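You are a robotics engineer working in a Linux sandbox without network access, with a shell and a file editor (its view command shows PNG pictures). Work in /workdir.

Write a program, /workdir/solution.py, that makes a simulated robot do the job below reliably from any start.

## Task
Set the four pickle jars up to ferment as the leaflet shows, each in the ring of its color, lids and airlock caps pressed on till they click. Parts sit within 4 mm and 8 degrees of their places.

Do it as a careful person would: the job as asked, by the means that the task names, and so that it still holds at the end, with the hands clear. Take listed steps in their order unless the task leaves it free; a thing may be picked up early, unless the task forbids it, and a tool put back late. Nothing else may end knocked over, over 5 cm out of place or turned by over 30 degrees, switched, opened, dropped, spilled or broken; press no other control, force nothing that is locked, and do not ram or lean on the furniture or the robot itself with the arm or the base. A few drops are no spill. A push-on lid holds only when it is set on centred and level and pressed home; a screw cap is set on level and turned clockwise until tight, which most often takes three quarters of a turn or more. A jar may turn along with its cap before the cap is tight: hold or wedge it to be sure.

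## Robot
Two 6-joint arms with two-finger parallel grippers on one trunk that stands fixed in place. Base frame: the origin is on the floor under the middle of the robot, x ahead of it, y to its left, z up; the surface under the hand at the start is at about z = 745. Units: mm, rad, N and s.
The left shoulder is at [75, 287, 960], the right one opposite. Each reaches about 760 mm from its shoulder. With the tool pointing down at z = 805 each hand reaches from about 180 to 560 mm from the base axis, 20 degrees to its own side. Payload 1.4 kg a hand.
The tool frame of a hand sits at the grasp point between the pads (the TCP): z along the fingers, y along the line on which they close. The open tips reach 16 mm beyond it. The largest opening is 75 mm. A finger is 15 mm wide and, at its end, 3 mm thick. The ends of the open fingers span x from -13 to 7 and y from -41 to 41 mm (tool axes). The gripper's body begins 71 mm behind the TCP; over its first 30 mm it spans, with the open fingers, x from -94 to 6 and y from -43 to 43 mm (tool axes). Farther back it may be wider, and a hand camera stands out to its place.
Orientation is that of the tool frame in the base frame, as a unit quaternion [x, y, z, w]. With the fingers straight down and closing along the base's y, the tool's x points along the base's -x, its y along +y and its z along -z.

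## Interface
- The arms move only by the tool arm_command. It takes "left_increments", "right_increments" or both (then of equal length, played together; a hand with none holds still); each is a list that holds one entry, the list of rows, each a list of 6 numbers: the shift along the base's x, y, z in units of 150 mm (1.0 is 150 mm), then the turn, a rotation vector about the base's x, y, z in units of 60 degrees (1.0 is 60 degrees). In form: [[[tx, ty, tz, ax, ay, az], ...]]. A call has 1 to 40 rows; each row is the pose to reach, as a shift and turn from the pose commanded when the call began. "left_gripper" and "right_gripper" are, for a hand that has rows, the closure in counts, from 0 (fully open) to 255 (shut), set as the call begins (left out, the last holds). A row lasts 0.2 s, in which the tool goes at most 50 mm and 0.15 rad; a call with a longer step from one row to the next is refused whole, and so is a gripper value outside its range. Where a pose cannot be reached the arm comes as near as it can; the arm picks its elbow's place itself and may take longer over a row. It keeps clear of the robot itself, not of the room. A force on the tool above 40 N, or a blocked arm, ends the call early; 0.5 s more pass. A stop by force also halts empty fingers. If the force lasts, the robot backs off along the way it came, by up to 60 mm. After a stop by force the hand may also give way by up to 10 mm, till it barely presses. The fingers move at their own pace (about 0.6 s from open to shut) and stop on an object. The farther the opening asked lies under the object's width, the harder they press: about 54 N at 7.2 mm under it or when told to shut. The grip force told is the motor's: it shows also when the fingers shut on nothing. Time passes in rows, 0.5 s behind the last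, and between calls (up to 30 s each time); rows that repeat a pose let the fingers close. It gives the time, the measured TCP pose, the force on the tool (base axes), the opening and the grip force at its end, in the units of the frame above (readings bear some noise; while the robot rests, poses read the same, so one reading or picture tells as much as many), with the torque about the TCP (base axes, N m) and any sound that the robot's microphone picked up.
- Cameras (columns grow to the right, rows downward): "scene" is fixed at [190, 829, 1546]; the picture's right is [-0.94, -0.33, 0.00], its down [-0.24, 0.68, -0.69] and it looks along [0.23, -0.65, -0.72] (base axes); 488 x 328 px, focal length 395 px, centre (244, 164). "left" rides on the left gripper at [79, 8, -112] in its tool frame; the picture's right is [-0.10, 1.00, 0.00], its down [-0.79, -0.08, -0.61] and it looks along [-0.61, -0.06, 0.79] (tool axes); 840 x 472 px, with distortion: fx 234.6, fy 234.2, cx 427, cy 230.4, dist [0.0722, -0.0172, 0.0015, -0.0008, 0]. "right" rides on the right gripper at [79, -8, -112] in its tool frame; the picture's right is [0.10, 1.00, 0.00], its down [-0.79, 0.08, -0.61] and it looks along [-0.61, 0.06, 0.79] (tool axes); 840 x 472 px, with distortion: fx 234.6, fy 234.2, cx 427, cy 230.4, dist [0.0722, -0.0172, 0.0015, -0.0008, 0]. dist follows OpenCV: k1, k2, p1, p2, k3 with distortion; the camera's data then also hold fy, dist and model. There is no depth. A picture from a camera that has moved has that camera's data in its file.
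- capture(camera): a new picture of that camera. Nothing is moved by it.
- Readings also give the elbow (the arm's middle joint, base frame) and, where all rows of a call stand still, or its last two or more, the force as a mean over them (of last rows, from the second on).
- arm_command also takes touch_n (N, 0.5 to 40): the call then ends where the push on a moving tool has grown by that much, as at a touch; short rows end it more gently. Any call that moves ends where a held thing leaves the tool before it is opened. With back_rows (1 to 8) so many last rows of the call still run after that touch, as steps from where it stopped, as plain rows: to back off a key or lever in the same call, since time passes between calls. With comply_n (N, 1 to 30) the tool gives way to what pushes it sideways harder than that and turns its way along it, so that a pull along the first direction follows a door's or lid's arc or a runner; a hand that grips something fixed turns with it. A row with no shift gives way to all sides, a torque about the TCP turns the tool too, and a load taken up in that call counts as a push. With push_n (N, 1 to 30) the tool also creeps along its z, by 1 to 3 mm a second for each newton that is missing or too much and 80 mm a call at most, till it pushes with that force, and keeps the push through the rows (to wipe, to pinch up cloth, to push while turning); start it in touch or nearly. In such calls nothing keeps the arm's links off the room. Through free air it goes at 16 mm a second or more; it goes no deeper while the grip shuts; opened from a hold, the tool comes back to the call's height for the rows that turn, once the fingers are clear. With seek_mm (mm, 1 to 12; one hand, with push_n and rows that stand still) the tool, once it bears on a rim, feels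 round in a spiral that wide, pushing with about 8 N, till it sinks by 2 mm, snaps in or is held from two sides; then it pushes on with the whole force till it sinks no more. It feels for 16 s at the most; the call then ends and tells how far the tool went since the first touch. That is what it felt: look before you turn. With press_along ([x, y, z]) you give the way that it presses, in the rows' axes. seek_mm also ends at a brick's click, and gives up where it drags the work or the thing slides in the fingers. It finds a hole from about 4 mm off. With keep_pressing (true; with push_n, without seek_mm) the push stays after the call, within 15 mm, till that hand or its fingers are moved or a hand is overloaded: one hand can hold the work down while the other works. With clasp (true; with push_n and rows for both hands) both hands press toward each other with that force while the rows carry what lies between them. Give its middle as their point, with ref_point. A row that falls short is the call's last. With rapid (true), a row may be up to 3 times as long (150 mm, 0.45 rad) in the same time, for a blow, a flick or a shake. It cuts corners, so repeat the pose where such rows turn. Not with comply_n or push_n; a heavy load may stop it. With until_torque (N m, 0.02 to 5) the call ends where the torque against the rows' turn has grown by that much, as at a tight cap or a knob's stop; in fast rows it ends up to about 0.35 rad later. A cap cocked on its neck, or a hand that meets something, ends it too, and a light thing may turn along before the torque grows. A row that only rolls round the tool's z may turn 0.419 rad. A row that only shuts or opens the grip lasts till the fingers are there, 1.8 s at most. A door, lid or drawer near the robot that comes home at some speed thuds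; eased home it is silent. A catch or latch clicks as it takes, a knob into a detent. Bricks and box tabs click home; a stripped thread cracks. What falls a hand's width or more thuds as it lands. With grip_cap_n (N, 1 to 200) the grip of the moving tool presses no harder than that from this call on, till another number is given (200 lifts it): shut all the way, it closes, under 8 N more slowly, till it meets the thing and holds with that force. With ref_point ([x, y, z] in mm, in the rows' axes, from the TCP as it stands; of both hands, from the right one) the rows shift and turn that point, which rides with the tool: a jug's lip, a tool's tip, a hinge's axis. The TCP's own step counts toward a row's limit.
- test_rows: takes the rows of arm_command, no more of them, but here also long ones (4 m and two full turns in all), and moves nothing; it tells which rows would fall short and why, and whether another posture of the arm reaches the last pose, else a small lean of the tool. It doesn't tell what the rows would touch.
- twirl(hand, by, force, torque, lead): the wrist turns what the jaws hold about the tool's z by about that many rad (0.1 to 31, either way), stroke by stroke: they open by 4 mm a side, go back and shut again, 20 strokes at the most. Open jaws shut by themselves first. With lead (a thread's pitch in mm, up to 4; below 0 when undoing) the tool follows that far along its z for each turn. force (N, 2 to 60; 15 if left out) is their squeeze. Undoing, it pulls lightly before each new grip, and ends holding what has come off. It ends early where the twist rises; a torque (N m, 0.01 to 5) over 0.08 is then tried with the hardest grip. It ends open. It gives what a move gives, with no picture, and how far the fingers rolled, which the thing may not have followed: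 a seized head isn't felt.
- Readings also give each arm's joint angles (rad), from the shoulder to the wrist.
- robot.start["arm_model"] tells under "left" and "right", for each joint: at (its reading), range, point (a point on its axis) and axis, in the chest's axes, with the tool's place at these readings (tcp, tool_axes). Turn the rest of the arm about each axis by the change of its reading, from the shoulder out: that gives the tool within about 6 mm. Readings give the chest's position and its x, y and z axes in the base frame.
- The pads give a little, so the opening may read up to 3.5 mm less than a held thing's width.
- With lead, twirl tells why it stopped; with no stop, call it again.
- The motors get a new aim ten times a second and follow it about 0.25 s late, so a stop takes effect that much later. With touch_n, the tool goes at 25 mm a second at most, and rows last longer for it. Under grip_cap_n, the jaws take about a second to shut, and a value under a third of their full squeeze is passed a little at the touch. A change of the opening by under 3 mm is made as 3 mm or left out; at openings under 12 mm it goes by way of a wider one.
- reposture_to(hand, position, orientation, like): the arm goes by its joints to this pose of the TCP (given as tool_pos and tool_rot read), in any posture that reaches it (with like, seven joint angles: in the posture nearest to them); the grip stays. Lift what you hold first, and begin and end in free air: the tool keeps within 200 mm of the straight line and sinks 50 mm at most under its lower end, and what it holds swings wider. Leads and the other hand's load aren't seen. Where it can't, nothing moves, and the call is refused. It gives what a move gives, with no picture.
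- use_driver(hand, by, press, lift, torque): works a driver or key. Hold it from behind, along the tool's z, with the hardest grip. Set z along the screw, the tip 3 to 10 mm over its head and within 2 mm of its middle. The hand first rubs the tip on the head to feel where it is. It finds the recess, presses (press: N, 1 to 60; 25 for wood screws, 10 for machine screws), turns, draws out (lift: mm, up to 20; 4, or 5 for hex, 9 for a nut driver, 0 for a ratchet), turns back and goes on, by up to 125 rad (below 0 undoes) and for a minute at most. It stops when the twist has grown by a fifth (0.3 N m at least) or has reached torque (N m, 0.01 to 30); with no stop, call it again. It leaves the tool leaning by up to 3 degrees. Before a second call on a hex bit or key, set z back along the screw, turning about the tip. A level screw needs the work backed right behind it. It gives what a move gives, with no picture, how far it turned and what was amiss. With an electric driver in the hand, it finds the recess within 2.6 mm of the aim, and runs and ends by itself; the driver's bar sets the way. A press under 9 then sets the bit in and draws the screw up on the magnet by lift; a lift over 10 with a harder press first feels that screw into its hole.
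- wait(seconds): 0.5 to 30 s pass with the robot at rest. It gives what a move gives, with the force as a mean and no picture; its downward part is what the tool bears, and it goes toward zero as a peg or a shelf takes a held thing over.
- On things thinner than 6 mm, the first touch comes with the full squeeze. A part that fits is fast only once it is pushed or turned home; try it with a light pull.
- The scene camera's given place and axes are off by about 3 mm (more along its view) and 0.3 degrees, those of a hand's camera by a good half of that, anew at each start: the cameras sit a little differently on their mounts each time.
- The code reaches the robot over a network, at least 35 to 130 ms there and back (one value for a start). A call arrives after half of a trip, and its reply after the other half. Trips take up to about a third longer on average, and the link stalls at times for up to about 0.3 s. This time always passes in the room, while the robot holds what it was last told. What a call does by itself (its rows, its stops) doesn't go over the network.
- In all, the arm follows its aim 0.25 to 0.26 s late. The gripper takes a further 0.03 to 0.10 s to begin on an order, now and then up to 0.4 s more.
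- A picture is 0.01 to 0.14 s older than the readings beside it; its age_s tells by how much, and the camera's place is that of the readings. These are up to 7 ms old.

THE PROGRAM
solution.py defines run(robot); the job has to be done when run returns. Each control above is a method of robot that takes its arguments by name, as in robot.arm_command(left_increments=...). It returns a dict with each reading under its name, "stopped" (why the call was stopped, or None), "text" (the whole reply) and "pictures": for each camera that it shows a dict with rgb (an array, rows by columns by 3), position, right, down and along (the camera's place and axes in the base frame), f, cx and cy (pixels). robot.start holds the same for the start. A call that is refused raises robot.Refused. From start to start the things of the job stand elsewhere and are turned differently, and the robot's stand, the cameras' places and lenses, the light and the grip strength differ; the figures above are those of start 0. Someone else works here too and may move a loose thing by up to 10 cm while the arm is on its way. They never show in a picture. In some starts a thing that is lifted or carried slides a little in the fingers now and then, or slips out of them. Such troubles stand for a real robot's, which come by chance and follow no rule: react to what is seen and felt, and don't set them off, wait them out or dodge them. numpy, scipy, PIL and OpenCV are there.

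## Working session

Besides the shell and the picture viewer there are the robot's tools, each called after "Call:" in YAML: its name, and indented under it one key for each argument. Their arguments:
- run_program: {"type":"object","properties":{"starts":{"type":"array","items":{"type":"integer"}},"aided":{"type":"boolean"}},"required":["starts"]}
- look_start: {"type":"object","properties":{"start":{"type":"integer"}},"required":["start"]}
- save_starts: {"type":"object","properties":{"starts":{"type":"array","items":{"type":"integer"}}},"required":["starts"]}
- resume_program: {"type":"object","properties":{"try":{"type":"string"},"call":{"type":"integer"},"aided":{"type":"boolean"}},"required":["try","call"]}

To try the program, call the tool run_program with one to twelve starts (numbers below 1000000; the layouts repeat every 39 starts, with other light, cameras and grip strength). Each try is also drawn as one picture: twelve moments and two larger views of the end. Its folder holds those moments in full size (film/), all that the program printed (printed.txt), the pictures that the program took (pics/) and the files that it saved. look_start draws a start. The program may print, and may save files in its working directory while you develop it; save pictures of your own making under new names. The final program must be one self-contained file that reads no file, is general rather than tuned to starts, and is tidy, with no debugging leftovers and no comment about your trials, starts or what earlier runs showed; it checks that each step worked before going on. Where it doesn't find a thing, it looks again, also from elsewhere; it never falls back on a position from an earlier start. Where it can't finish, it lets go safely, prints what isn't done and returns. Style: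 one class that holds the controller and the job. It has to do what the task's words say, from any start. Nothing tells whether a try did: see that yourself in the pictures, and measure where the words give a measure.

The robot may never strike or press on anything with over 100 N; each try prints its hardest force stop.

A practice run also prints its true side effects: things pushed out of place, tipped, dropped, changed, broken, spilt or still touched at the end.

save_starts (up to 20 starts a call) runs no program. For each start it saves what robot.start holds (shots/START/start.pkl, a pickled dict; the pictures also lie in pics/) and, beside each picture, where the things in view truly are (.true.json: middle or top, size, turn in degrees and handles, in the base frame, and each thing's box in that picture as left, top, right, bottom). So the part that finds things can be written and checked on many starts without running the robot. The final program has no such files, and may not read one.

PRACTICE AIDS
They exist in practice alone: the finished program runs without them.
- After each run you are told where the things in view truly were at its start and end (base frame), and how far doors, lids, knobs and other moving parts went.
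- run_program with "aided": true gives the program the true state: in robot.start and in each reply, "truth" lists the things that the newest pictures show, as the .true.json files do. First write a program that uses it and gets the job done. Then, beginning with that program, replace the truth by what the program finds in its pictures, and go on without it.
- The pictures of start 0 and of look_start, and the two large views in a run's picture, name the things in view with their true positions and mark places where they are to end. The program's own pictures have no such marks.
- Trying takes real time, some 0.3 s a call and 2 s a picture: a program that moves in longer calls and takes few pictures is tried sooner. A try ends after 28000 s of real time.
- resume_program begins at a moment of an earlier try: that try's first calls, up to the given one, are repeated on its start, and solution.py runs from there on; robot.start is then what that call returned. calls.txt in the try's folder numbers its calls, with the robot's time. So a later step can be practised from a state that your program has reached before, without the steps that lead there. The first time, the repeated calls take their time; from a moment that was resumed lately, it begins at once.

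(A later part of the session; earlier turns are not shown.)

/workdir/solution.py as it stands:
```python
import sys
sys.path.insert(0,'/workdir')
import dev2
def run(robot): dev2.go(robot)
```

```bash
cd /workdir; ls; wc -l src/*; cat build.py; cat ed.py; cat dev2.py
```

```text
__pycache__
an1.py
an2.py
an3.py
an4.py
an5.py
anch.pkl
base_det.txt
build.py
cols.pkl
cols2.pkl
cols3.pkl
core.py
dev.py
dev2.py
e1.py
e2.py
e3.py
ed.py
exp.py
kin.py
kin0.py
o1.txt
o2.txt
pal.py
pics
rp.py
runs
selfcol.pkl
sfm.py
shots
sn.py
solution.py
src
st.py
start0
t1.py
t10.py
t11.py
t12.py
t13.py
t14.py
t15.py
t16.py
t17.py
t18.py
t19.py
t2.py
t20.py
t21.py
t22.py
t23.py
t24.py
t25.py
t26.py
t27.py
t28.py
t29.py
t3.py
t30.py
t31.py
t32.py
t33.py
t34.py
t35.py
t36.py
t37.py
t38.py
t39.py
t4.py
t40.py
t41.py
t42.py
t43.py
t44.py
t45.py
t46.py
t47.py
t48.py
t49.py
t5.py
t50.py
t51.py
t52.py
t53.py
t54.py
t55.py
t56.py
t57.py
t58.py
t59.py
t6.py
t60.py
t61.py
t62.py
t63.py
t7.py
t8.py
t9.py
tl.py
truthlib.py
v
w25.pkl
    15 src/00_head.py
   139 src/10_geo.py
   156 src/20_calib.py
   196 src/30_shapes.py
   211 src/40_fit.py
   364 src/50_find.py
   190 src/60_plan.py
   233 src/70_control.py
   211 src/75_look.py
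    63 src/80_job.py
   200 src/85_act.py
     4 src/99_run.py
  1982 total
import glob,sys
parts=sorted(glob.glob('/workdir/src/*.py'))
txt=''.join(open(p).read() for p in parts)
open('/workdir/core.py','w').write(txt)
if 'final' in sys.argv: open('/workdir/solution.py','w').write(txt)
import sys
def sub(f,a,b,n=1):
    p='/workdir/'+(f if '.' in f else 'src/'+f+'.py');s=open(p).read()
    assert s.count(a)==n,(f,s.count(a),a)
    open(p,'w').write(s.replace(a,b))

def cut(f,a,b,new):
    import glob
    p=glob.glob(f'/workdir/src/{f}*')[0];s=open(p).read();assert s.count(a)==1,(a,s.count(a));i=s.index(a);j=s.index(b,i);open(p,'w').write(s[:i]+new+s[j:])
# dev harness: logs + snapshots round the real program
import core,pickle,time,sys,os,traceback,copy
from core import *
np.set_printoptions(precision=1,suppress=True,linewidth=200)
lean=lambda g:np.degrees(np.arctan2(np.sign(g.r[:,2]@-np.cross(g.r[:,1],UP)*-1)*np.hypot(*g.r[:2,2]),-g.r[2,2]))
class R:
    def __init__(s,r,n=0): s.r=r;s.n=n;s.start=r.start;s.Refused=r.Refused;s.truth=None
    def __getattr__(s,k):
        f=getattr(s.r,k)
        def g(**a):
            x=f(**a);s.n+=1
            if x.get('truth'): s.truth=x['truth']
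            return x
        return g
LOG=open('log.txt','w',buffering=1)
def log(*a): print(*a,file=LOG)
class D(Fermenter):
    def send(s,arm,aims,opening=None,**k):
        if s.drop_at is not None and arm.part and len(aims)>3:
            n=max(1,int(len(aims)*s.drop_at));s.drop_at=None;super().send(arm,aims[:n]);log('    FORCED DROP at',middle(arm.part))
            super().send(arm,[arm.aim]*2,min(75,s.opening(arm)+12));super().send(arm,[arm.aim],0);aims=aims[n:]
        try: super().send(arm,aims,opening,**k)
        finally:
            ex={k:v for k,v in s.reading.items() if not k.startswith(('left','right','chest')) and k not in('text','truth','pictures','time_s','stops so far') and not k.startswith('stopped in') and v}
            if ex: log('    EXTRA',s.robot.n,ex)
            if s.pressing: log('      push%d z%+.1f F'%(s.force,arm.part.p[2]-s.pressing.p[2] if arm.part else 0),np.array(s.reading[arm.hand+'_ft_force']),'xy',(arm.part.p-s.pressing.p)[:2] if arm.part else 0,'tilt %.1f'%np.degrees(np.arccos(arm.part.r[2,2])) if arm.part else '')
    pressing=None;last=();hv=0
    def capture(s,arm):
        v=super().capture(arm);v.n=s.robot.n;s.last=(list(s.last)+[v])[-2:];return v
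    def dump(s,name,**k):
        def sv(v): return {**{a:b for a,b in vars(v).items() if a not in('rgb','smooth','free','arms')},'png':cv2.imencode('.png',v.smooth,[16,1])[1],'free':cv2.imencode('.png',v.free)[1]}
        k['views']=[sv(v) for v in k['views']];k['truth']=s.robot.truth;pickle.dump(k,open(name+'.pkl','wb'))
    def learn_room(s,views):
        super().learn_room(views);s.dump(f'survey{s.robot.n}',views=views,things=s.things,boards=s.boards,area=s.area);s.listing()
    def review(s,views):
        old=copy.deepcopy(s.things);super().review(views);s.dump(f'survey{s.robot.n}',views=views,things=s.things,old=old,boards=s.boards,area=s.area);s.listing()
    def listing(s):
        log('WORLD',s.robot.n,'n',len(s.things)-1,'caddy',s.caddy.p,[len(x) for x in s.stacks.values()],' '.join(f"{t.kind[0]}({middle(t)[0]:.0f},{middle(t)[1]:.0f},{middle(t)[2]:.0f};{np.degrees(np.arccos(t.r[2,2])):.0f}|{t.match*100:.0f}/{t.support*100:.0f})" for t in s.things if not t.seated))
    def snap(s): pickle.dump({**{k:v for k,v in vars(s).items() if k not in('robot','reading','last','survey')},'reading0':{k:v for k,v in s.reading.items() if k not in('pictures','truth','text')}},open(f'snap{s.robot.n}.pkl','wb'))
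    def step(s,kind):
        s.snap()
        super().step(kind)
    def survey(s):
        s.snap()
        log(s.robot.n,'SURVEY',sys.exc_info()[1] or '');super().survey()
    def fetch(s,arm,part,grip,pose):
        log(s.robot.n,'TAKE' if s.holder() else 'FETCH',part.kind,arm.hand,middle(part),'tilt %.0f lean %.0f w%d h%.0f gap %.1f'%(np.degrees(np.arccos(min(1,part.r[2,2]))),lean(grip),grip.width,grip.p[2],getattr(pose,'gap',0)),'t=%.0f cpu=%.0f'%(s.reading['time_s'],time.process_time()))
        super().fetch(arm,part,grip,pose);log('    width',s.opening(arm),'grip',arm.grip.p-grip.p if arm.part else None)
    drop_at=None;drops={}
    def deliver(s,arm,place):
        key=(arm.part.kind,sum(len(x)>PARTS.index(arm.part.kind) for x in s.stacks.values()))
        if key in s.drops: s.drop_at=s.drops.pop(key)
        log(s.robot.n,'DELIVER',arm.part.kind,place.goal.colour,arm.hand,'lean %.0f drop %d gap %.1f'%(lean(arm.grip),place.drop,place.gap));super().deliver(arm,place)
    def hover(s,arm,pose,h):
        super().hover(arm,pose,h);s.hv=s.tool(arm)[0]-pose.p-h*pose.way
    def descend(s,arm,pose,top,stop):
        super().descend(arm,pose,top,stop)
        if not s.pressing: log('    down miss',s.tool(arm)[0]-pose.p,'F',np.array(s.reading[arm.hand+'_ft_force']),'trim',arm.trim[s.trim_index(arm)]*1000,arm.sense.astype(int))
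    def sight_part(s,arm,part):
        old=copy.deepcopy(s.things);o=Record(**vars(part));SH.clear()
        try: return super().sight_part(arm,part)
        finally: log('    sight',s.robot.n,middle(part)-middle(o),'%.1fdeg'%np.degrees(apart(part,o)[1]),SH,'hv',s.hv);s.dump(f'sight{s.robot.n}',views=s.last[-2 if s.holder() else -1:],old=old,things=s.things,focus=[part])
    def sight_load(s,arm,goal):
        old=copy.deepcopy(s.things);part=arm.part;o=Record(**vars(part));g=goal.p;SH.clear()
        try: super().sight_load(arm,goal)
        finally: log('    load',s.robot.n,middle(part)-middle(o),'%.1fdeg'%np.degrees(apart(part,o)[1]),'goal',goal.p-g,'off',part.p-goal.p,'tilt %.1f'%np.degrees(np.arccos(part.r[2,2])),SH if len(SH)<3 else (SH[0],max(SH[1:-1]),SH[-1]),s.err(part,goal.base),'hv',s.hv);s.dump(f'sight{s.robot.n}',views=s.last,old=old,things=s.things,focus=[part,goal.base])
    def err(s,*things):
        if not s.robot.truth: return ''
        A=np.array([t['centre'] for t in s.robot.truth]);N=[t['name'] for t in s.robot.truth];E=[]
        for t in things:
            d=norm(A-middle(t))+1000*np.array([not n.endswith(t.kind) for n in N])
            if d.min()>25: return '?'
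            E.append(middle(t)-A[d.argmin()])
        return 'ERR '+str(E[0]-E[1])
    def sits_well(s,part,colour,views):
        SH.clear();g=s.goal(part.kind,colour);ok=super().sits_well(part,colour,views);log('    sits',s.robot.n,ok,SH,FIT[0]-middle(g),'%.1fdeg'%FIT[1])
        if len(views)==2: s.dump(f'sight{s.robot.n}',views=views,things=s.things,focus=[part])
        return ok
    def check_load(s,arm):
        old=copy.deepcopy(s.things);part=arm.part;o=Record(**vars(part));SH.clear();super().check_load(arm)
        log('    lift',s.robot.n,middle(part)-middle(o),'%.1fdeg'%np.degrees(apart(part,o)[1]),SH[:1],max(SH),len(SH));s.dump(f'sight{s.robot.n}',views=s.last[-1:],old=old,things=s.things,focus=[part])
    def push(s,arm,force):
        s.force=force
        try: super().push(arm,force)
        finally: s.force=0
    force=0
    def insert(s,arm,pose,goal,drop):
        s.pressing=goal
        try: ok=super().insert(arm,pose,goal,drop);log('    pressed',ok);return ok
        finally: s.pressing=None
    def put_down(s,arm): log(s.robot.n,'PUT DOWN');super().put_down(arm)
VERBOSE=0;SH=[];FIT=[0,0];_refit=core.refit
def refit(t,*a):
    r=_refit(t,*a);SH.append(int(r*100));FIT[:]=middle(t),np.degrees(np.arccos(min(t.r[2,2],1)));return r
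core.refit=refit
def both(*a): print(*a);log('!!',*a)
core.print=both
def go(robot,snap=None,cls=D,drops=()):
    f=cls(R(robot));start=int(os.getcwd().split('start')[-1]);rs=np.random.default_rng(start)
    if start in drops: f.drops={(k,int(rs.integers(4))):rs.choice([0,0,0.3,0.5,0.7]) for k in PARTS};log('DROPS',f.drops)
    if snap:
        run,n=snap;vars(f).update(pickle.load(open(f'/workdir/runs/{run}/snap{n}.pkl','rb')));f.robot.n=n
        sv=f.survey;first=[1]
        f.survey=lambda:(first.clear() if first else sv())
    try: f.run()
    except Exception: both(traceback.format_exc()[-900:])
    both('END',[len(x) for x in f.stacks.values()],'calls',f.robot.n,'t %.0f cpu %.0f'%(f.reading['time_s'],time.process_time()))
```

```bash
cd /workdir; cat src/00_head* src/10_geo* src/20_calib* src/30_shapes*
```

```text
"""Sets up the fermenting kit: jars into their rings, then weights, lids, airlocks and caps.

Lengths are in mm and angles in rad. A pose is a pair (position, rotation matrix). Every part is a
body of revolution, placed by the middle of its underside (foot) and the direction of its axis.
"""
import contextlib
import functools
import itertools
from types import SimpleNamespace as Record

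import cv2
import numpy as np
from scipy import linalg, ndimage, sparse
from scipy.spatial.transform import Rotation

# ---------------------------------------------------------------------------------- geometry

TABLE, BOARD = 745.0, 755.0
UP = np.array([0.0, 0.0, 1.0])
SIDE = {"left": 1, "right": -1}
OTHER = {"left": "right", "right": "left"}
Q_MIN = np.array([-2.583, -1.536, 0.45, -1.536, 0.035, -2.059])
Q_MAX = np.array([3.019, 2.059, 3.054, 1.536, 3.107, 2.059])
UPPER_ARM, FOREARM, WRIST_LINK = 264.0, np.array([245.0, 0.0, 60.0]), 74.0
WRIST_TO_TCP = np.array([44.0, 0.0, 166.3])


def copy_of(record, **changes):
    return Record(**{**vars(record), **changes})


def norm(v):
    return np.linalg.norm(v, axis=-1)


def unit(v):
    return np.asarray(v, float) / np.maximum(norm(v), 1e-9)[..., None]


def turn(axis, angle):
    """Rotation matrices about a coordinate axis (0, 1 or 2)."""
    i, j = (axis + 1) % 3, (axis + 2) % 3
    m = np.zeros(np.shape(angle) + (3, 3))
    m[..., axis, axis] = 1
    m[..., i, i] = m[..., j, j] = np.cos(angle)
    m[..., j, i] = np.sin(angle)
    m[..., i, j] = -m[..., j, i]
    return m


SPINS = turn(2, np.radians(np.arange(0, 360, 10)))


def rot(vector):
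    return Rotation.from_rotvec(vector).as_matrix()


def rotvec(matrix):
    return Rotation.from_matrix(matrix).as_rotvec()


def apply(matrix, vector):
    return (matrix @ np.asarray(vector, float)[..., None])[..., 0]


def angle_between(a, b):
    return np.arctan2(norm(np.cross(a, b)), np.sum(a * b, axis=-1))


def align(a, b):
    """The smallest rotation that takes direction a to direction b."""
    return rot(unit(np.cross(a, b) + [1e-12, 0, 0]) * angle_between(a, b))


def tool_down(yaw, pitch, bank=0.0):
    """The tool pointing down, then leaned toward the heading yaw by pitch and sideways by bank."""
    return turn(2, yaw) @ turn(1, -np.asarray(pitch)) @ turn(0, bank) @ np.diag([-1.0, 1.0, -1.0])


def arm_base(hand):
    return np.array([60.0, 300.0 * SIDE[hand], 960.0])


def chain(hand, q):
    """Shoulder, elbow, wrist pitch joint, wrist centre, TCP and tool rotation for joint angles."""
    side, q = SIDE[hand], np.asarray(q)
    r = turn(2, -side * q[..., 0])
    shoulder = arm_base(hand) + 20 * r[..., 0]
    r = r @ turn(1, q[..., 1])
    elbow = shoulder + UPPER_ARM * r[..., 2]
    r = r @ turn(1, q[..., 2] - np.pi / 2)
    knuckle = elbow + r @ FOREARM
    r = r @ turn(1, q[..., 3])
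    wrist = knuckle + WRIST_LINK * r[..., 0]
    r = r @ turn(2, side * (q[..., 4] - np.pi / 2)) @ turn(0, -side * q[..., 5]) @ turn(1, np.pi / 2)
    return shoulder, elbow, knuckle, wrist, wrist + r @ WRIST_TO_TCP, r


def forward(hand, q):
    return chain(hand, q)[4:]


def inverse(hand, p, r):
    """Joint angles for tool poses, elbow up; NaN where a pose is out of reach."""
    side, length = SIDE[hand], norm(FOREARM)
    w = p - r @ WRIST_TO_TCP - arm_base(hand)
    heading = np.arctan2(w[..., 1], w[..., 0])
    local = turn(2, -heading) @ r @ turn(1, -np.pi / 2)
    yaw = np.arcsin(np.clip(local[..., 1, 0], -1, 1))
    pitch = np.pi / 2 - np.arctan2(local[..., 0, 0], -local[..., 2, 0])
    rest = turn(2, -yaw) @ turn(1, -pitch) @ local
    roll = np.arctan2(rest[..., 2, 1], rest[..., 1, 1])
    out = np.hypot(w[..., 0], w[..., 1]) - 20 - WRIST_LINK * np.cos(pitch)
    up = w[..., 2] + WRIST_LINK * np.sin(pitch)
    cos = (out**2 + up**2 - UPPER_ARM**2 - length**2) / (2 * UPPER_ARM * length)
    bend = np.arccos(np.where(np.abs(cos) <= 1, cos, np.nan))
    shoulder = np.arctan2(out, up) - np.arctan2(length * np.sin(bend), UPPER_ARM + length * cos)
    elbow = bend + np.arctan2(FOREARM[2], FOREARM[0])
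    return np.stack([-side * heading, shoulder, elbow, pitch - shoulder - elbow + np.pi / 2,
                     side * yaw + np.pi / 2, -side * roll], -1)


def joint_room(q):
    """The least distance of any joint from its limits; negative where there is no solution."""
    return np.nan_to_num(np.minimum(q - Q_MIN, Q_MAX - q).min(-1), nan=-1.0)


def jacobian(hand, q):
    """Tool shift (mm) and turn (rad) for each radian of each joint."""
    p, r = forward(hand, q + np.vstack([np.zeros(6), 1e-5 * np.eye(6)]))
    return np.hstack([p[1:] - p[0], rotvec(r[1:] @ r[0].T)]).T / 1e-5


def project(view, points):
    """Pixels and depths of points in a hand camera's picture."""
    local = (points - view.position) @ view.rotation
    depth = np.maximum(local[..., 2], 1e-3)
    x, y = local[..., 0] / depth, local[..., 1] / depth
    k1, k2, p1, p2 = view.dist[:4]
    r2 = np.minimum(x * x + y * y, 3.9)
    radial = 1 + r2 * (k1 + k2 * r2)
    u = x * radial + 2 * p1 * x * y + p2 * (r2 + 2 * x * x)
    v = y * radial + p1 * (r2 + 2 * y * y) + 2 * p2 * x * y
    return np.stack([u, v], -1) * view.focal + view.centre, np.where(r2 < 3.9, local[..., 2], -1.0)


def unproject(view, pixels):
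    """Normalised image coordinates of pixels."""
    matrix = np.array([[view.focal[0], 0, view.centre[0]], [0, view.focal[1], view.centre[1]], [0, 0, 1]])
    stop = (cv2.TERM_CRITERIA_COUNT, 30, 0)
    pixels = np.asarray(pixels, float).reshape(-1, 1, 2)
    return cv2.undistortPointsIter(pixels, matrix, view.dist, None, None, stop)[:, 0]


# ------------------------------------------------------------------------------- calibration
# An arm's error model holds, in this order: the joints' zero offsets, their sag under gravity,
# and the shift and turn of the camera on its mount and of the arm on its stand.

BACKLASH = np.array([0.0024, 0.0014, 0.0007, 0.001, 0.0022, 0.0015])
ERROR_MEAN = np.r_[0, 0.003, 0.006, 0.005, 0, 0, 0, 0.0008, 0, 0.005, 0.015, 0,
                   -0.7, 0.3, -1.5, 0, 0, 0, 0, 0, -4, 0, -0.02, 0]
ERROR_SPREAD = np.r_[0.018, 0.009, 0.011, 0.04, 0.03, 0.05, 1e-6, 0.0005, 0.0008, 0.003, 0.007, 1e-6,
                     1.5, 1.3, 1.8, 0.003, 0.003, 0.001, 1.2, 0.7, 2.5, 0.004, 0.009, 0.001]
VIEW_SPREAD = np.array([0.35] * 3 + [0.0012] * 3)


def gravity_torque(hand, q):
    """Rough torque (N m) that the arm's own weight puts on each joint."""
    steps = np.asarray(q)[..., None, :] + np.vstack([np.zeros(6), 1e-4 * np.eye(6)])
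    shoulder, elbow, knuckle, wrist, _, r = chain(hand, steps)
    energy = 0.00981 * (0.5 * shoulder + 1.2 * elbow + 0.7 * knuckle + 1.35 * wrist + 63 * r[..., 2])[..., 2]
    return (energy[..., :1] - energy[..., 1:]) / 1e-4


def joint_error(hand, error, q, lag):
    return error[:6] + error[6:12] * gravity_torque(hand, q) - BACKLASH * np.tanh(lag / 0.005)


def true_pose(hand, error, q, lag=0.0):
    """Where the tool truly is when the motors read q and trail their command by lag."""
    p, r = forward(hand, q + joint_error(hand, error, q, lag))
    stand = rot(error[21:24])
    return arm_base(hand) + error[18:21] + apply(stand, p - arm_base(hand)), stand @ r


def motor_angles(hand, error, p, r):
    """The motor readings at which the tool truly has these poses."""
    stand = rot(error[21:24]).T
    q = inverse(hand, arm_base(hand) + apply(stand, p - arm_base(hand) - error[18:21]), stand @ r)
    return q - joint_error(hand, error, q - error[:6], 0.0)


def camera_pose(view, error):
    """A picture's true camera pose, from the pose that the readings gave for it."""
    p0, r0 = forward(view.hand, view.q)
    p, r = true_pose(view.hand, error, view.q, view.lag)
    return (p + r @ (r0.T @ (view.told[0] - p0) + error[12:15]),
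            r @ rot(error[15:18]) @ r0.T @ view.told[1])


def feature_tracks(views):
    """Texture points seen in three or more views: view index, point index, image coordinates."""
    sift = cv2.SIFT_create(1500, contrastThreshold=0.015, enable_precise_upscale=True)
    places, looks = [], []
    for view in views:
        keys, look = sift.detectAndCompute(cv2.cvtColor(view.rgb, cv2.COLOR_RGB2GRAY), view.free)
        places.append(unproject(view, [key.pt for key in keys]))
        looks.append(np.sqrt(look / look.sum(1, keepdims=True)))
    first = np.cumsum([0] + [len(p) for p in places])
    links = []
    for i, j in itertools.combinations(range(len(views)), 2):
        alike = looks[i] @ looks[j].T
        a, b = np.arange(len(alike)), alike.argmax(1)
        mutual, best = alike.argmax(0)[b] == a, alike[a, b]
        alike[a, b] = 0
        a = np.flatnonzero(mutual & (1 - best < 0.64 * (1 - alike.max(1))))
        if len(a) >= 20:
            inlier = cv2.findEssentialMat(places[i][a], places[j][b[a]], np.eye(3), cv2.USAC_MAGSAC,
                                          0.999, 1 / views[i].focal[0])[1]
            if inlier is not None and inlier.sum() >= 20:
                a = a[inlier[:, 0] > 0]
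                links.append(np.c_[first[i] + a, first[j] + b[a]])
    links = np.vstack(links)
    graph = sparse.coo_matrix((np.ones(len(links)), links.T), (first[-1], first[-1]))
    track = sparse.csgraph.connected_components(graph, directed=False)[1]
    owner = np.repeat(np.arange(len(views)), np.diff(first))
    size = np.bincount(track)
    distinct = np.bincount(np.unique(np.c_[track, owner], axis=0)[:, 0])
    keep = ((size >= 3) & (size == distinct))[track]
    return owner[keep], np.unique(track[keep], return_inverse=True)[1], np.vstack(places)[keep]


def sum_by(index, values, count):
    total = np.zeros((count,) + values.shape[1:])
    np.add.at(total, index, values)
    return total


def error_slope(view, error):
    """How a picture's camera shifts and turns with each figure of its arm's error model."""
    p, r = camera_pose(view, error)
    nudged = [camera_pose(view, error + step) for step in 1e-6 * np.eye(len(error))]
    slope = np.array([np.r_[p1 - p, rotvec(r1 @ r.T)] for p1, r1 in nudged]).T / 1e-6
    return np.hstack([slope, 0 * slope] if view.hand == "left" else [0 * slope, slope])


def calibrate(views):
    """Bundle adjustment of both arms' error models over pictures of the still room.

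    Corrects the views. Returns the models, a root of their covariance, the texture points and
    the median miss in pixels.
    """
    seen_by, point, seen_at = feature_tracks(views)
    count, n, size = point.max() + 1, len(views), len(ERROR_MEAN)
    mean = np.r_[ERROR_MEAN, ERROR_MEAN, np.zeros(6 * n)]
    spread = np.r_[ERROR_SPREAD, ERROR_SPREAD, np.tile(VIEW_SPREAD, n)]
    state = mean.copy()
    errors = {"left": state[:size], "right": state[size:2 * size]}
    gain = views[0].focal[0] / (1 + np.sum(seen_at**2, 1))**0.25

    def cameras():
        positions, rotations, slope = [], [], np.zeros((6 * n, len(state)))
        slope[:, 2 * size:] = np.eye(6 * n)
        for k, view in enumerate(views):
            error, slack = errors[view.hand], state[2 * size + 6 * k:][:6]
            p, r = camera_pose(view, error)
            slope[6 * k:6 * k + 6, :2 * size] = error_slope(view, error)
            positions.append(p + slack[:3])
            rotations.append(rot(slack[3:]) @ r)
        return np.array(positions)[seen_by], np.array(rotations)[seen_by], slope

    for step, scale in enumerate([30, 20, 12, 8, 5, 3, 3, 2, 2, 1.5, 1.5, 1.5, 1.5, 1.5]):
        origin, axes, slope = cameras()
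        if step in (0, 3, 6):
            ray = unit(apply(axes, np.c_[seen_at, np.ones(len(point))]))
            across = np.eye(3) - ray[:, :, None] * ray[:, None, :]
            points = apply(np.linalg.pinv(sum_by(point, across, count)), sum_by(point, apply(across, origin), count))
        arm = points[point] - origin
        local = apply(axes.transpose(0, 2, 1), arm)
        depth = np.maximum(local[:, 2:], 20)
        miss = (local[:, :2] / depth - seen_at) * gain[:, None]
        weight = (local[:, 2] > 20) / (1 + (norm(miss) / scale)**2) / 0.5
        by_local = np.concatenate([np.broadcast_to(np.eye(2), (len(point), 2, 2)),
                                   -(local[:, :2] / depth)[..., None]], 2)
        by_point = (by_local * (gain * weight / depth[:, 0])[:, None, None]) @ axes.transpose(0, 2, 1)
        by_camera = np.concatenate([-by_point, np.cross(by_point, arm[:, None])], 2)
        residual = miss * weight[:, None]
        point_h = sum_by(point, by_point.transpose(0, 2, 1) @ by_point, count)
        point_g = sum_by(point, apply(by_point.transpose(0, 2, 1), residual), count)
        point_h += np.eye(3) / (30 + 0.3 * norm(points - [400, 0, 900]))[:, None, None]**2
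        mixed = np.zeros((n, 6, count, 3))
        mixed[seen_by, :, point] = by_camera.transpose(0, 2, 1) @ by_point
        point_inverse = np.linalg.inv(point_h)
        reduce = np.einsum("aipj,pjk->aipk", mixed, point_inverse).reshape(6 * n, -1)
        mixed = mixed.reshape(6 * n, -1)
        h = sparse.block_diag(list(sum_by(seen_by, by_camera.transpose(0, 2, 1) @ by_camera, n))).toarray()
        g = sum_by(seen_by, apply(by_camera.transpose(0, 2, 1), residual), n).ravel()
        h, g, slope = h - reduce @ mixed.T, g - reduce @ point_g.ravel(), slope * spread
        covariance = np.linalg.inv(slope.T @ h @ slope + np.eye(len(state)))
        change = -covariance @ (slope.T @ g + (state - mean) / spread)
        state += change * spread
        points -= apply(point_inverse, point_g + (mixed.T @ slope @ change).reshape(-1, 3))
    sound = np.bincount(point, norm(miss) < 1, count) >= 3
    for view, slack in zip(views, state[2 * size:].reshape(-1, 6)):
        p, r = camera_pose(view, errors[view.hand])
        view.position, view.rotation = p + slack[:3], rot(slack[3:]) @ r
    doubt = spread[:2 * size, None] * np.linalg.cholesky(covariance[:2 * size, :2 * size])
    return Record(errors=errors, doubt=doubt, points=points[sound], miss=np.median(norm(miss)))


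# ------------------------------------------------------------------------------------ shapes
# A block is an upright prism with rounded corners and perhaps a bore: its middle x and y, half
# sides, corner radius, bore radius, low and high. Blocks take up room. Convex solids, given by
# 14 planes (outward normal and offset), hide what lies behind them. Circles (x, y, radius,
# height) and walls (blocks) show as edges in a picture. All are in the thing's own frame.


def drum(radius, low, high, bore=-1e4, at=(0, 0)):
    return (*at, 0, 0, radius, bore, low, high)


def box(x, y, z):
    return (np.mean(x), np.mean(y), np.ptp(x) / 2, np.ptp(y) / 2, 0, -1e4, min(z), max(z))


def drum_solids(drums):
    around = np.arange(12) * np.pi / 6
    normals = np.c_[np.cos(around), np.sin(around)]
    planes = np.zeros((len(drums), 14, 4))
    planes[:, :12, :2] = normals
    planes[:, :12, 3] = -drums[:, :2] @ normals.T - 0.966 * drums[:, 4:5]
    planes[:, 12:, 2] = [-1, 1]
    planes[:, 12:, 3] = drums[:, 6:] * [1, -1]
    return planes


def shape(blocks, opaque=(), circles=(), walls=(), top=None):
    """The figures of a kind of thing; extent and span are its reach from its foot and its middle."""
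    blocks = np.array(blocks, float)
    reach, height = norm(np.abs(blocks[:, :2]) + blocks[:, 2:4]) + blocks[:, 4], blocks[:, 7].max()
    corners = np.array([(-1, -1, 1), (1, -1, 1), (1, 1, 1), (-1, 1, 1)]) * top if top else np.zeros((0, 3))
    return Record(blocks=blocks, solids=drum_solids(np.reshape(opaque, (-1, 8))), walls=np.reshape(walls, (-1, 8)),
                  circles=[(0, 0, *circle)[-4:] for circle in circles], corners=corners, height=height,
                  radius=blocks[:, 4].max(), extent=np.hypot(reach.max(), np.abs(blocks[:, 6:]).max()),
                  span=np.hypot(reach.max(), height / 2))


RING_PLACES = {"green": (-50, 50), "orange": (50, 50), "purple": (-50, -50), "yellow": (50, -50)}
RINGS = [drum(38.8, 15, 35, 32, at) for at in RING_PLACES.values()]
SOCKETS = [drum(13.6, 10, 30, at=(x, -95)) for x in (-105, -35, 35, 105)]
PLANK = box((-140, 140), (-135, 135), (0, 10))
SHAPES = {
    "caddy": shape(RINGS + [box((-100, 100), (-100, 100), (0, 15))], RINGS,
                   [(*at, 38.8, height) for at in RING_PLACES.values() for height in (15.2, 35)], RINGS),
    "board": shape([PLANK], top=(140, 135, 10)),
    "rack": shape(SOCKETS + [PLANK], SOCKETS, [(*socket[:2], *circle) for socket in SOCKETS
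                                               for circle in ((13.6, 10.5), (13.6, 30), (5, 30))], SOCKETS, (140, 135, 10)),
    "jar": shape([drum(30, 0, 66), drum(30, 66, 85, 27), drum(26, 85, 98, 24)], [drum(27.4, 0, 65.5)],
                 [(30, 2), (27.5, 65.5), (25.5, 98)], [drum(29.5, 3, 78), drum(25.7, 88, 97)]),
    "weight": shape([drum(22, 0, 8), drum(7.5, 8, 26)], [drum(21.7, 0.4, 7.7), drum(7.3, 8, 23.3)],
                    [(21.7, 0.4), (21.8, 7.7), (7.6, 23.3)], [drum(21.8, 0, 8), drum(7.3, 9, 23)]),
    "lid": shape([drum(30, 0, 13), drum(12.7, 13, 26)], [drum(29.6, 0, 13), drum(12.4, 13, 26)],
                 [(29.6, 0), (30, 13), (12.4, 13.3), (12.6, 26)], [drum(30, 0, 13), drum(12.6, 13, 26)]),
    "airlock": shape([drum(4.5, 0, 18), drum(15, 18, 60)], [],
                     [(14.7, 60), (13.6, 18.6), (8.9, 49.3)],
                     [drum(14.8, 20, 59), drum(9, 26, 48)] + 3 * [drum(4.7, 0, 15)]),
    "cap": shape([drum(18, 0, 12)], [drum(17.5, 0.6, 11.4)],
                 [(17.7, 0.6), (17.5, 11.4), (15.3, 0.3)], [drum(17.6, 0, 11.7)]),
}
PARTS = ("jar", "weight", "lid", "airlock", "cap")
SEATS = {"jar": 15, "weight": 67, "lid": 88, "airlock": 8, "cap": 59}
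VENTED_LID = copy_of(
    SHAPES["lid"], span=55,
    circles=SHAPES["lid"].circles + [(*rest, z + SEATS["airlock"]) for *rest, z in SHAPES["airlock"].circles],
    walls=np.vstack([SHAPES["lid"].walls, SHAPES["airlock"].walls + np.repeat([0, SEATS["airlock"]], [6, 2])]))


def thing_at(kind, p, r=np.eye(3), **more):
    """A thing of a kind, with its foot at p and its axis along the z of rotation r."""
    return Record(kind=kind, shape=SHAPES[kind], p=np.array(p, float), r=r, seated=kind not in PARTS,
                  doubts=0, **more)


def obstacle(blocks, p=np.zeros(3), r=np.eye(3)):
    return Record(kind="obstacle", shape=shape(blocks), p=p, r=r)


def distance(points, thing, limit=70.0):
    """The signed distance of points from a thing, up to the limit."""
    blocks, result = thing.shape.blocks, np.full(len(points), limit)
    reach = blocks[:, 2:4] + blocks[:, 4:5]
    low = np.r_[(blocks[:, :2] - reach).min(0), blocks[:, 6].min()] - limit
    high = np.r_[(blocks[:, :2] + reach).max(0), blocks[:, 7].max()] + limit
    x, y, z = thing.r.T @ points.T - (thing.r.T @ thing.p)[:, None]
    near = np.flatnonzero((z < high[2]) & (x > low[0]) & (x < high[0]) & (y > low[1]) & (y < high[1]) & (z > low[2]))
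    x, y, z = x[near], y[near], z[near]
    for at_x, at_y, half_x, half_y, radius, bore, bottom, top in blocks:
        out = corner(np.abs(x - at_x) - half_x, np.abs(y - at_y) - half_y)
        gap = corner(np.maximum(out - radius, bore - out), np.maximum(bottom - z, z - top))
        result[near] = np.minimum(result[near], gap)
    return result


def corner(a, b):
    """The signed distance from the corner of two square faces, given the distances from each."""
    return np.sqrt(np.maximum(a, 0)**2 + np.maximum(b, 0)**2) + np.minimum(np.maximum(a, b), 0)


def rim_points(kind):
    """Points round the edges and walls of a part, in its own frame."""
    a = np.arange(10) * np.pi / 5
    return np.vstack([np.c_[radius * np.cos(a), radius * np.sin(a), np.full(10, height)]
                      for *_, radius, _, low, high in SHAPES[kind].blocks
                      for height in np.linspace(low, high, 2 + int((high - low) / 25))])


def placed(solids, p, r):
    normals = solids[..., :3] @ r.T
    return np.concatenate([normals, solids[..., 3:] - normals @ p[:, None]], -1)


def blocked(origin, points, solids):
    """Which points are hidden from the origin by any of the solids."""
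    rays, planes = np.float32(points - origin), solids.transpose(1, 0, 2)
    start = np.float32(planes[..., :3] @ origin + planes[..., 3])
    rise = np.float32(planes[..., :3]) @ rays.T
    cross = -start[..., None] / np.where(np.abs(rise) < 1e-9, 1e-9, rise)
    enter = np.where(rise <= -1e-9, cross, 0).max(0)
    leave = np.where(rise > -1e-9, cross, 1).min(0)
    return (enter < np.minimum(leave, 1)).any(0)


# The hand is made of lofts: stacks of rectangles (z, x from, x to, y from, y to) in the tool frame.

FINGER = np.array([(16, -4, 4, 0, 2.5), (0, -13, 5, 0, 5.5), (-20, -31, 6, 0, 12), (-38, -56, 6, 0, 18),
                   (-52, -90, 6, 0, 24), (-71, -90, 6, 0, 27)])
CAMERA = np.array([79.0, 0.0, -112.0])


def hand_lofts(hand, opening):
    """The camera, its stalk, the gripper's neck and body, and the two fingers."""
    y, finger = 8 * SIDE[hand], FINGER + [0, 0, 0, opening / 2, opening / 2]
    return [np.array(loft, float) for loft in (
        [(-109, 74, 97, y - 10, y + 10), (-132, 74, 97, y - 10, y + 10)],
        [(-120, -16, 74, y - 6, y + 6), (-132, -16, 74, y - 6, y + 6)],
        [(-90, -98, -16, -30, 30), (-190, -74, -16, -30, 30)],
        [(-59, -94, 6, -43, 43), (-90, -94, 6, -46, 46)],
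        finger, finger[:, [0, 1, 2, 4, 3]] * [1, 1, 1, -1, -1])]


def loft_solids(lofts, grow):
    near, far = np.vstack([loft[:-1] for loft in lofts]), np.vstack([loft[1:] for loft in lofts])
    slope, sign = (far - near)[:, 1:] / (far - near)[:, :1], np.array([-1, 1, -1, 1])
    planes = np.zeros((len(near), 6, 4))
    planes[:, range(6), [0, 0, 1, 1, 2, 2]] = [*sign, 1, -1]
    planes[:, :4, 2] = -sign * slope
    planes[:, :, 3] = np.c_[-sign * (near[:, 1:] - slope * near[:, :1]), -near[:, 0], far[:, 0]] - grow
    return planes[:, np.arange(14) % 6]


@functools.cache
def hand_points(hand, opening):
    """Points on the hand's skin, closest together at the fingertips."""
    points = []
    for loft in hand_lofts(hand, opening):
        levels = [z for z in (16, 11, 6, 0, -6, -13, -20, -29, -38, -120, -155) if loft[-1, 0] < z < loft[0, 0]]
        for z in {*levels, *loft[:, 0]}:
            x0, x1, y0, y1 = (np.interp(-z, -loft[:, 0], column) for column in loft.T[1:])
            step = min(9 + (16 - z) / 4, 26)
            xs, ys = (np.linspace(a, b, 1 + int(np.ceil((b - a) / step))) for a, b in ((x0, x1), (y0, y1)))
            points += [(x, y, z) for x in xs for y in ys if x in (x0, x1) or y in (y0, y1)]
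    return np.array(points)


def links(hand, q):
    """The arm's links as rods: their ends and radii."""
    shoulder, elbow, knuckle, wrist, _, r = chain(hand, q)
    across = unit(np.cross(elbow - shoulder, knuckle - elbow))
    motor = wrist + 80 * unit(np.cross(wrist - knuckle, across))
    return [(shoulder, elbow, 45), (elbow, knuckle, 42), (knuckle, wrist, 40), (wrist, motor, 36)]


def arm_points(arm, q, opening, load):
    """Points of the arm, hand and load (tool frame) at each set of angles, and each one's radius."""
    p, r = true_pose(arm.hand, arm.error, q)
    skin = np.vstack([hand_points(arm.hand, round(opening)), load])
    points, radii = [p[:, None] + skin @ r.transpose(0, 2, 1)], [np.clip(-skin[:, 2] / 25 - 0.5, 0, 4)]
    shares = [0.8, 1], np.arange(1, 8) / 7, [0.5, 1], [0.5, 1]
    for (start, end, radius), share in zip(links(arm.hand, q), shares):
        points.append(start[:, None] + (end - start)[:, None] * np.array(share)[:, None])
        radii.append(np.full(len(share), radius))
    return np.concatenate(points, 1), np.concatenate(radii)


def hand_blocks(hand, opening):
    return [box((min(a[1], b[1]), max(a[2], b[2])), (min(a[3], b[3]), max(a[4], b[4])), (a[0], b[0]))
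            for loft in hand_lofts(hand, opening) for a, b in zip(loft, loft[1:])]


def arm_obstacles(arm, q, opening):
    """The hand and the links of an arm at these motor angles."""
    return [obstacle(hand_blocks(arm.hand, opening), *true_pose(arm.hand, arm.error, q))] + [
        obstacle([drum(radius, -radius, norm(end - start) + radius)], start, align(UP, end - start))
        for start, end, radius in links(arm.hand, q)]
```

```bash
cd /workdir; cat src/40_fit.py
```

```text
# --------------------------------------------------------------------------- contour fitting
# A thing is a record with its kind, its foot p and its rotation r, whose z is its axis. A twist
# is a shift and a turn about the thing's middle.

SMALL = ("weight", "cap")
VIEW_SLACK = np.array([0.6] * 3 + [0.003] * 3)


def middle(thing):
    return thing.p + thing.r[:, 2] * thing.shape.height / 2


def twisted(thing, twist):
    centre, r = middle(thing), rot(twist[3:])
    return copy_of(thing, p=centre + twist[:3] + r @ (thing.p - centre), r=r @ thing.r)


def move_to(thing, pose):
    thing.p, thing.r = pose.p, pose.r


def outline(thing, eye):
    """Points on a thing's edges as seen from the eye, each with the step to its neighbour."""
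    figure, eye = thing.shape, thing.r.T @ (eye - thing.p)
    points, steps = [], []
    for x, y, radius, height in figure.circles:
        count = int(12 + 1.2 * radius)
        a = np.arange(count) * 2 * np.pi / count
        points.append(np.c_[x + radius * np.cos(a), y + radius * np.sin(a), np.full(count, height)])
        steps.append(np.c_[-np.sin(a), np.cos(a), 0 * a] * 2 * np.pi * radius / count)
    for x, y, _, _, radius, _, low, high in figure.walls:
        count = max(2, int((high - low) / 3))
        half = np.arccos(min(1, radius / np.hypot(eye[0] - x, eye[1] - y)))
        for a in np.arctan2(eye[1] - y, eye[0] - x) + np.array([-half, half]):
            heights = low + (high - low) * (np.arange(count) + 0.5) / count
            points.append(np.c_[np.tile([x + radius * np.cos(a), y + radius * np.sin(a)], (count, 1)), heights])
            steps.append(np.tile(UP * (high - low) / count, (count, 1)))
    for start, end in zip(figure.corners, np.roll(figure.corners, 1, 0)):
        points.append(np.linspace(start, end, 42)[1:-1])
        steps.append(np.tile((end - start) / 41, (40, 1)))
    points, steps = np.vstack(points), np.vstack(steps)
    shown = ~blocked(eye, points, figure.solids + [0, 0, 0, 0.2])
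    return points[shown] @ thing.r.T + thing.p, steps[shown] @ thing.r.T


def edge_marks(thing, view, reach, solids):
    """The picture's edges within reach (mm) across the thing's outline, or None if out of view.

    For each outline point: how its place across the edge (px) changes with a twist, the offsets
    and strengths of the edges near it, and its weight.
    """
    points, steps = outline(thing, view.position)
    pixels, depth = project(view, points)
    keep = (depth > 40) & ((pixels > 3) & (pixels < view.size - 4)).all(1)
    if keep.sum() >= 8:
        keep[keep] = ~blocked(view.position, points[keep], solids)
    if keep.sum() < 8:
        return None
    points, steps, pixels = points[keep], steps[keep], pixels[keep]
    slope = (project(view, points[:, None] + 0.1 * np.eye(3))[0] - pixels[:, None]) / 0.1
    along = apply(slope.transpose(0, 2, 1), steps)
    tangent = unit(along)
    normal = tangent[:, ::-1] * [1, -1]
    shift = apply(slope, normal)
    width = int(min(4 + reach * np.median(norm(shift)), 40))
    offsets = np.arange(-width - 1, width + 1.1, 0.5, dtype=np.float32)
    profile = np.float32(0)
    for side in (-1.3, 0, 1.3):
        grid = ((pixels + side * tangent)[:, None] + offsets[:, None] * normal[:, None]).astype(np.float32)
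        profile = profile + cv2.remap(view.smooth, grid, None, cv2.INTER_LINEAR, borderMode=cv2.BORDER_REPLICATE)
    step = np.sqrt((profile[:, 3:] - profile[:, :-3])**2 @ np.ones(3, np.float32)) / 4.5
    left, mid, right = step[:, :-2], step[:, 1:-1], step[:, 2:]
    peak = np.where((mid > left) & (mid >= right), mid, 0)
    where = offsets[2:-3] + 0.25 + 0.25 * (left - right) / np.minimum(left - 2 * mid + right, -1e-6)
    own, weight = np.ones_like(peak), np.minimum(norm(along) / 3, 1)
    spin = np.cross(points - middle(thing), shift)
    if thing.kind in PARTS:
        # Edges of a rare direction count more.
        rare = ((normal @ normal.T)**8 @ weight + 2)**-0.5
        weight = weight * rare * weight.sum() / (weight @ rare)
    if thing.kind in SMALL:
        # Its edges have its tint on one side, and its apparent size is too rough to tell its distance.
        tint = np.pad(tints(thing.tint)[colour_code(profile / 3)], ((0, 0), (2, 1)), "edge")
        own = np.minimum(0.2 + 1.3 * np.maximum(tint[:, :-8], tint[:, 8:]), 1)
        sight = unit(middle(thing) - view.position)
        shift = shift - np.outer(shift @ sight, sight)
    order = np.argsort(-peak * own, 1)[:, :int(2 + width / 2)]
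    peak, where, own = (np.take_along_axis(each, order, 1) for each in (peak, where, own))
    level = 5 + 0.15 * peak[:, :1]
    return Record(slope=np.hstack([shift, spin]), where=where * (peak > 0), weight=weight, width=width,
                  strength=own * peak**2 / (peak**2 + level**2), pixels=pixels, view=view)


def edge_support(marks, offsets, blur):
    """How well offsets (px, one row for each outline point) are backed by edges: 0 to 1."""
    best = 0
    for where, strength in zip(marks.where.T[..., None], marks.strength.T[..., None]):
        best = np.maximum(best, strength * np.exp((offsets - where)**2 * (-0.5 / blur**2)))
    return best


def search_twist(marks, spread, random):
    """The twist that puts most of the outline on edges, by a narrowing random search."""
    width = max(m.width for m in marks) + 4
    grid = np.arange(-width, width + 0.1, 0.5, dtype=np.float32)
    slope = np.float32(np.vstack([m.slope for m in marks]) @ spread)
    weight = np.float32(np.concatenate([m.weight for m in marks]))
    rows = np.arange(len(slope), dtype=np.int32)[:, None] * len(grid)
    size = spread.shape[1]
    best, cloud = np.zeros((1, size)), random.normal(size=(1200, size))
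    for blur, keep, shrink in ((1.8, 30, 0.35), (1.3, 12, 0.15), (0.9, 6, 0.06), (0.9, 1, 0)):
        table = np.vstack([edge_support(m, grid[None], blur) for m in marks])
        cloud = np.vstack([best, cloud], dtype=np.float32)
        cell = np.clip(slope @ (2 * cloud.T) + (2 * width + 0.5), 0, len(grid) - 1).astype(np.int32)
        score = weight @ table.take(rows + cell) / weight.sum() - 0.004 * np.sum(cloud**2, 1)
        best = cloud[np.argsort(-score)[:keep]]
        cloud = np.repeat(best, 480 // keep, 0) + shrink * random.normal(size=(480 // keep * keep, size))
    return spread @ best[0]


def camera_design(marks, thing):
    """How the outline's offsets change with a shift and a turn of the camera."""
    shift, spin = marks.slope[:, :3], marks.slope[:, 3:]
    return -np.hstack([shift, spin + np.cross(middle(thing) - marks.view.position, shift)])


def cover(thing, view, others):
    """The solids of the hands, and of those other things that may hide this one in a view."""
    sight, solids = middle(thing) - view.position, [view.hands]
    for other in others:
        offset = middle(other) - view.position
        aside = offset - sight * np.clip(offset @ sight / (sight @ sight), 0, 1)
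        if other is not thing and norm(aside) < other.shape.span + thing.shape.span:
            solids.append(placed(other.shape.solids, other.p, other.r))
    return np.concatenate(solids)


def all_marks(thing, views, reach, others):
    """The edges near a thing's outline in each view that shows it past the hands and other things."""
    marks = [edge_marks(thing, view, reach, cover(thing, view, others)) for view in views]
    return [m for m in marks if m is not None]


def support(marks):
    """The share of an outline that lies on edges, and how much outline there is."""
    total = sum(m.weight.sum() for m in marks)
    return sum(m.weight @ edge_support(m, np.zeros((1, 1)), 0.9)[:, 0] for m in marks) / (total + 1), total


def spread_of(thing, shift, lift, tilt):
    """Twists for a unit normal: shifts sideways and up (mm), and a part's tilts or a base's turn (rad)."""
    turns = thing.r[:, :2] if thing.kind in PARTS else thing.r[:, 2:]
    return linalg.block_diag(np.diag([shift, shift, lift]), tilt * turns)


def search(thing, views, spread, others):
    """The thing moved, within about twice the spread, to where its outline fits best."""
    reach = 2.5 * (np.abs(spread[:3]).max() + np.abs(spread[3:]).max() * thing.shape.height / 2)
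    marks = all_marks(thing, views, reach, others)
    return twisted(thing, search_twist(marks, spread, np.random.default_rng(0))) if marks else thing


def register(view, things, others):
    """Shifts a view's camera to where the outlines of some things fit best."""
    marks = [copy_of(each, slope=camera_design(each, thing))
             for thing in things for each in all_marks(thing, [view], 5, others)]
    if marks:
        shift = search_twist(marks, 1.5 * np.eye(6, 3), np.random.default_rng(0))[:3]
        view.position, view.hands = view.position + shift, placed(view.hands, shift, np.eye(3))


def adjust(things, spreads, views, others, priors=None, calibration=None):
    """Robust least squares on the poses of things and the slack of the views, in place.

    Each thing is drawn to its prior pose within its spread. With a calibration, the arms' error
    models are corrected as well. Returns each thing's support.
    """
    shared = len(calibration.doubt) if calibration else 0
    slacks = [np.c_[error_slope(view, calibration.errors[view.hand]) @ calibration.doubt, np.diag(VIEW_SPREAD)]
              if calibration else np.diag(VIEW_SLACK) for view in views]
    own = [np.r_[:shared, shared + 6 * k:shared + 6 * k + 6] for k in range(len(views))]
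    first = np.cumsum([shared + 6 * len(views)] + [spread.shape[1] for spread in spreads])
    prior, groups = np.zeros(first[-1]), []
    for thing, spread, at, old in zip(things, spreads, first, priors or things):
        back = np.r_[middle(old) - middle(thing), rotvec(align(thing.r[:, 2], old.r[:, 2]))]
        prior[at:at + spread.shape[1]] = np.linalg.lstsq(spread, back)[0]
        for marks in all_marks(thing, views, 2, others + things):
            k = next(k for k, view in enumerate(views) if view is marks.view)
            groups.append((marks, np.r_[own[k], at:at + spread.shape[1]],
                           np.hstack([camera_design(marks, thing) @ slacks[k], marks.slope @ spread])))
    state = np.zeros(len(prior))
    for blur in (1.5, 1.2, 1.0, 0.8, 0.7, 0.7):
        h, g = np.eye(len(state)), prior.copy()
        for marks, index, design in groups:
            near = np.exp(-0.5 * (((design @ state[index])[:, None] - marks.where) / blur)**2) * marks.strength
            total = near.sum(1)
            weight = marks.weight * total / (total + 0.25) / (0.6 + blur)**2
            h[np.ix_(index, index)] += design.T @ (design * weight[:, None])
            g[index] += design.T @ (weight * (near * marks.where).sum(1) / (total + 1e-9))
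        state = np.linalg.solve(h, g)
    for view, slack, index in zip(views, slacks, own):
        change = slack @ state[index]
        view.position, view.rotation = view.position + change[:3], rot(change[3:]) @ view.rotation
    for thing, spread, at in zip(things, spreads, first):
        move_to(thing, twisted(thing, spread @ state[at:at + spread.shape[1]]))
    if calibration:
        for error, change in zip(calibration.errors.values(), np.split(calibration.doubt @ state[:shared], 2)):
            error += change
    return [support(all_marks(thing, views, 1, others + things)) for thing in things]
```

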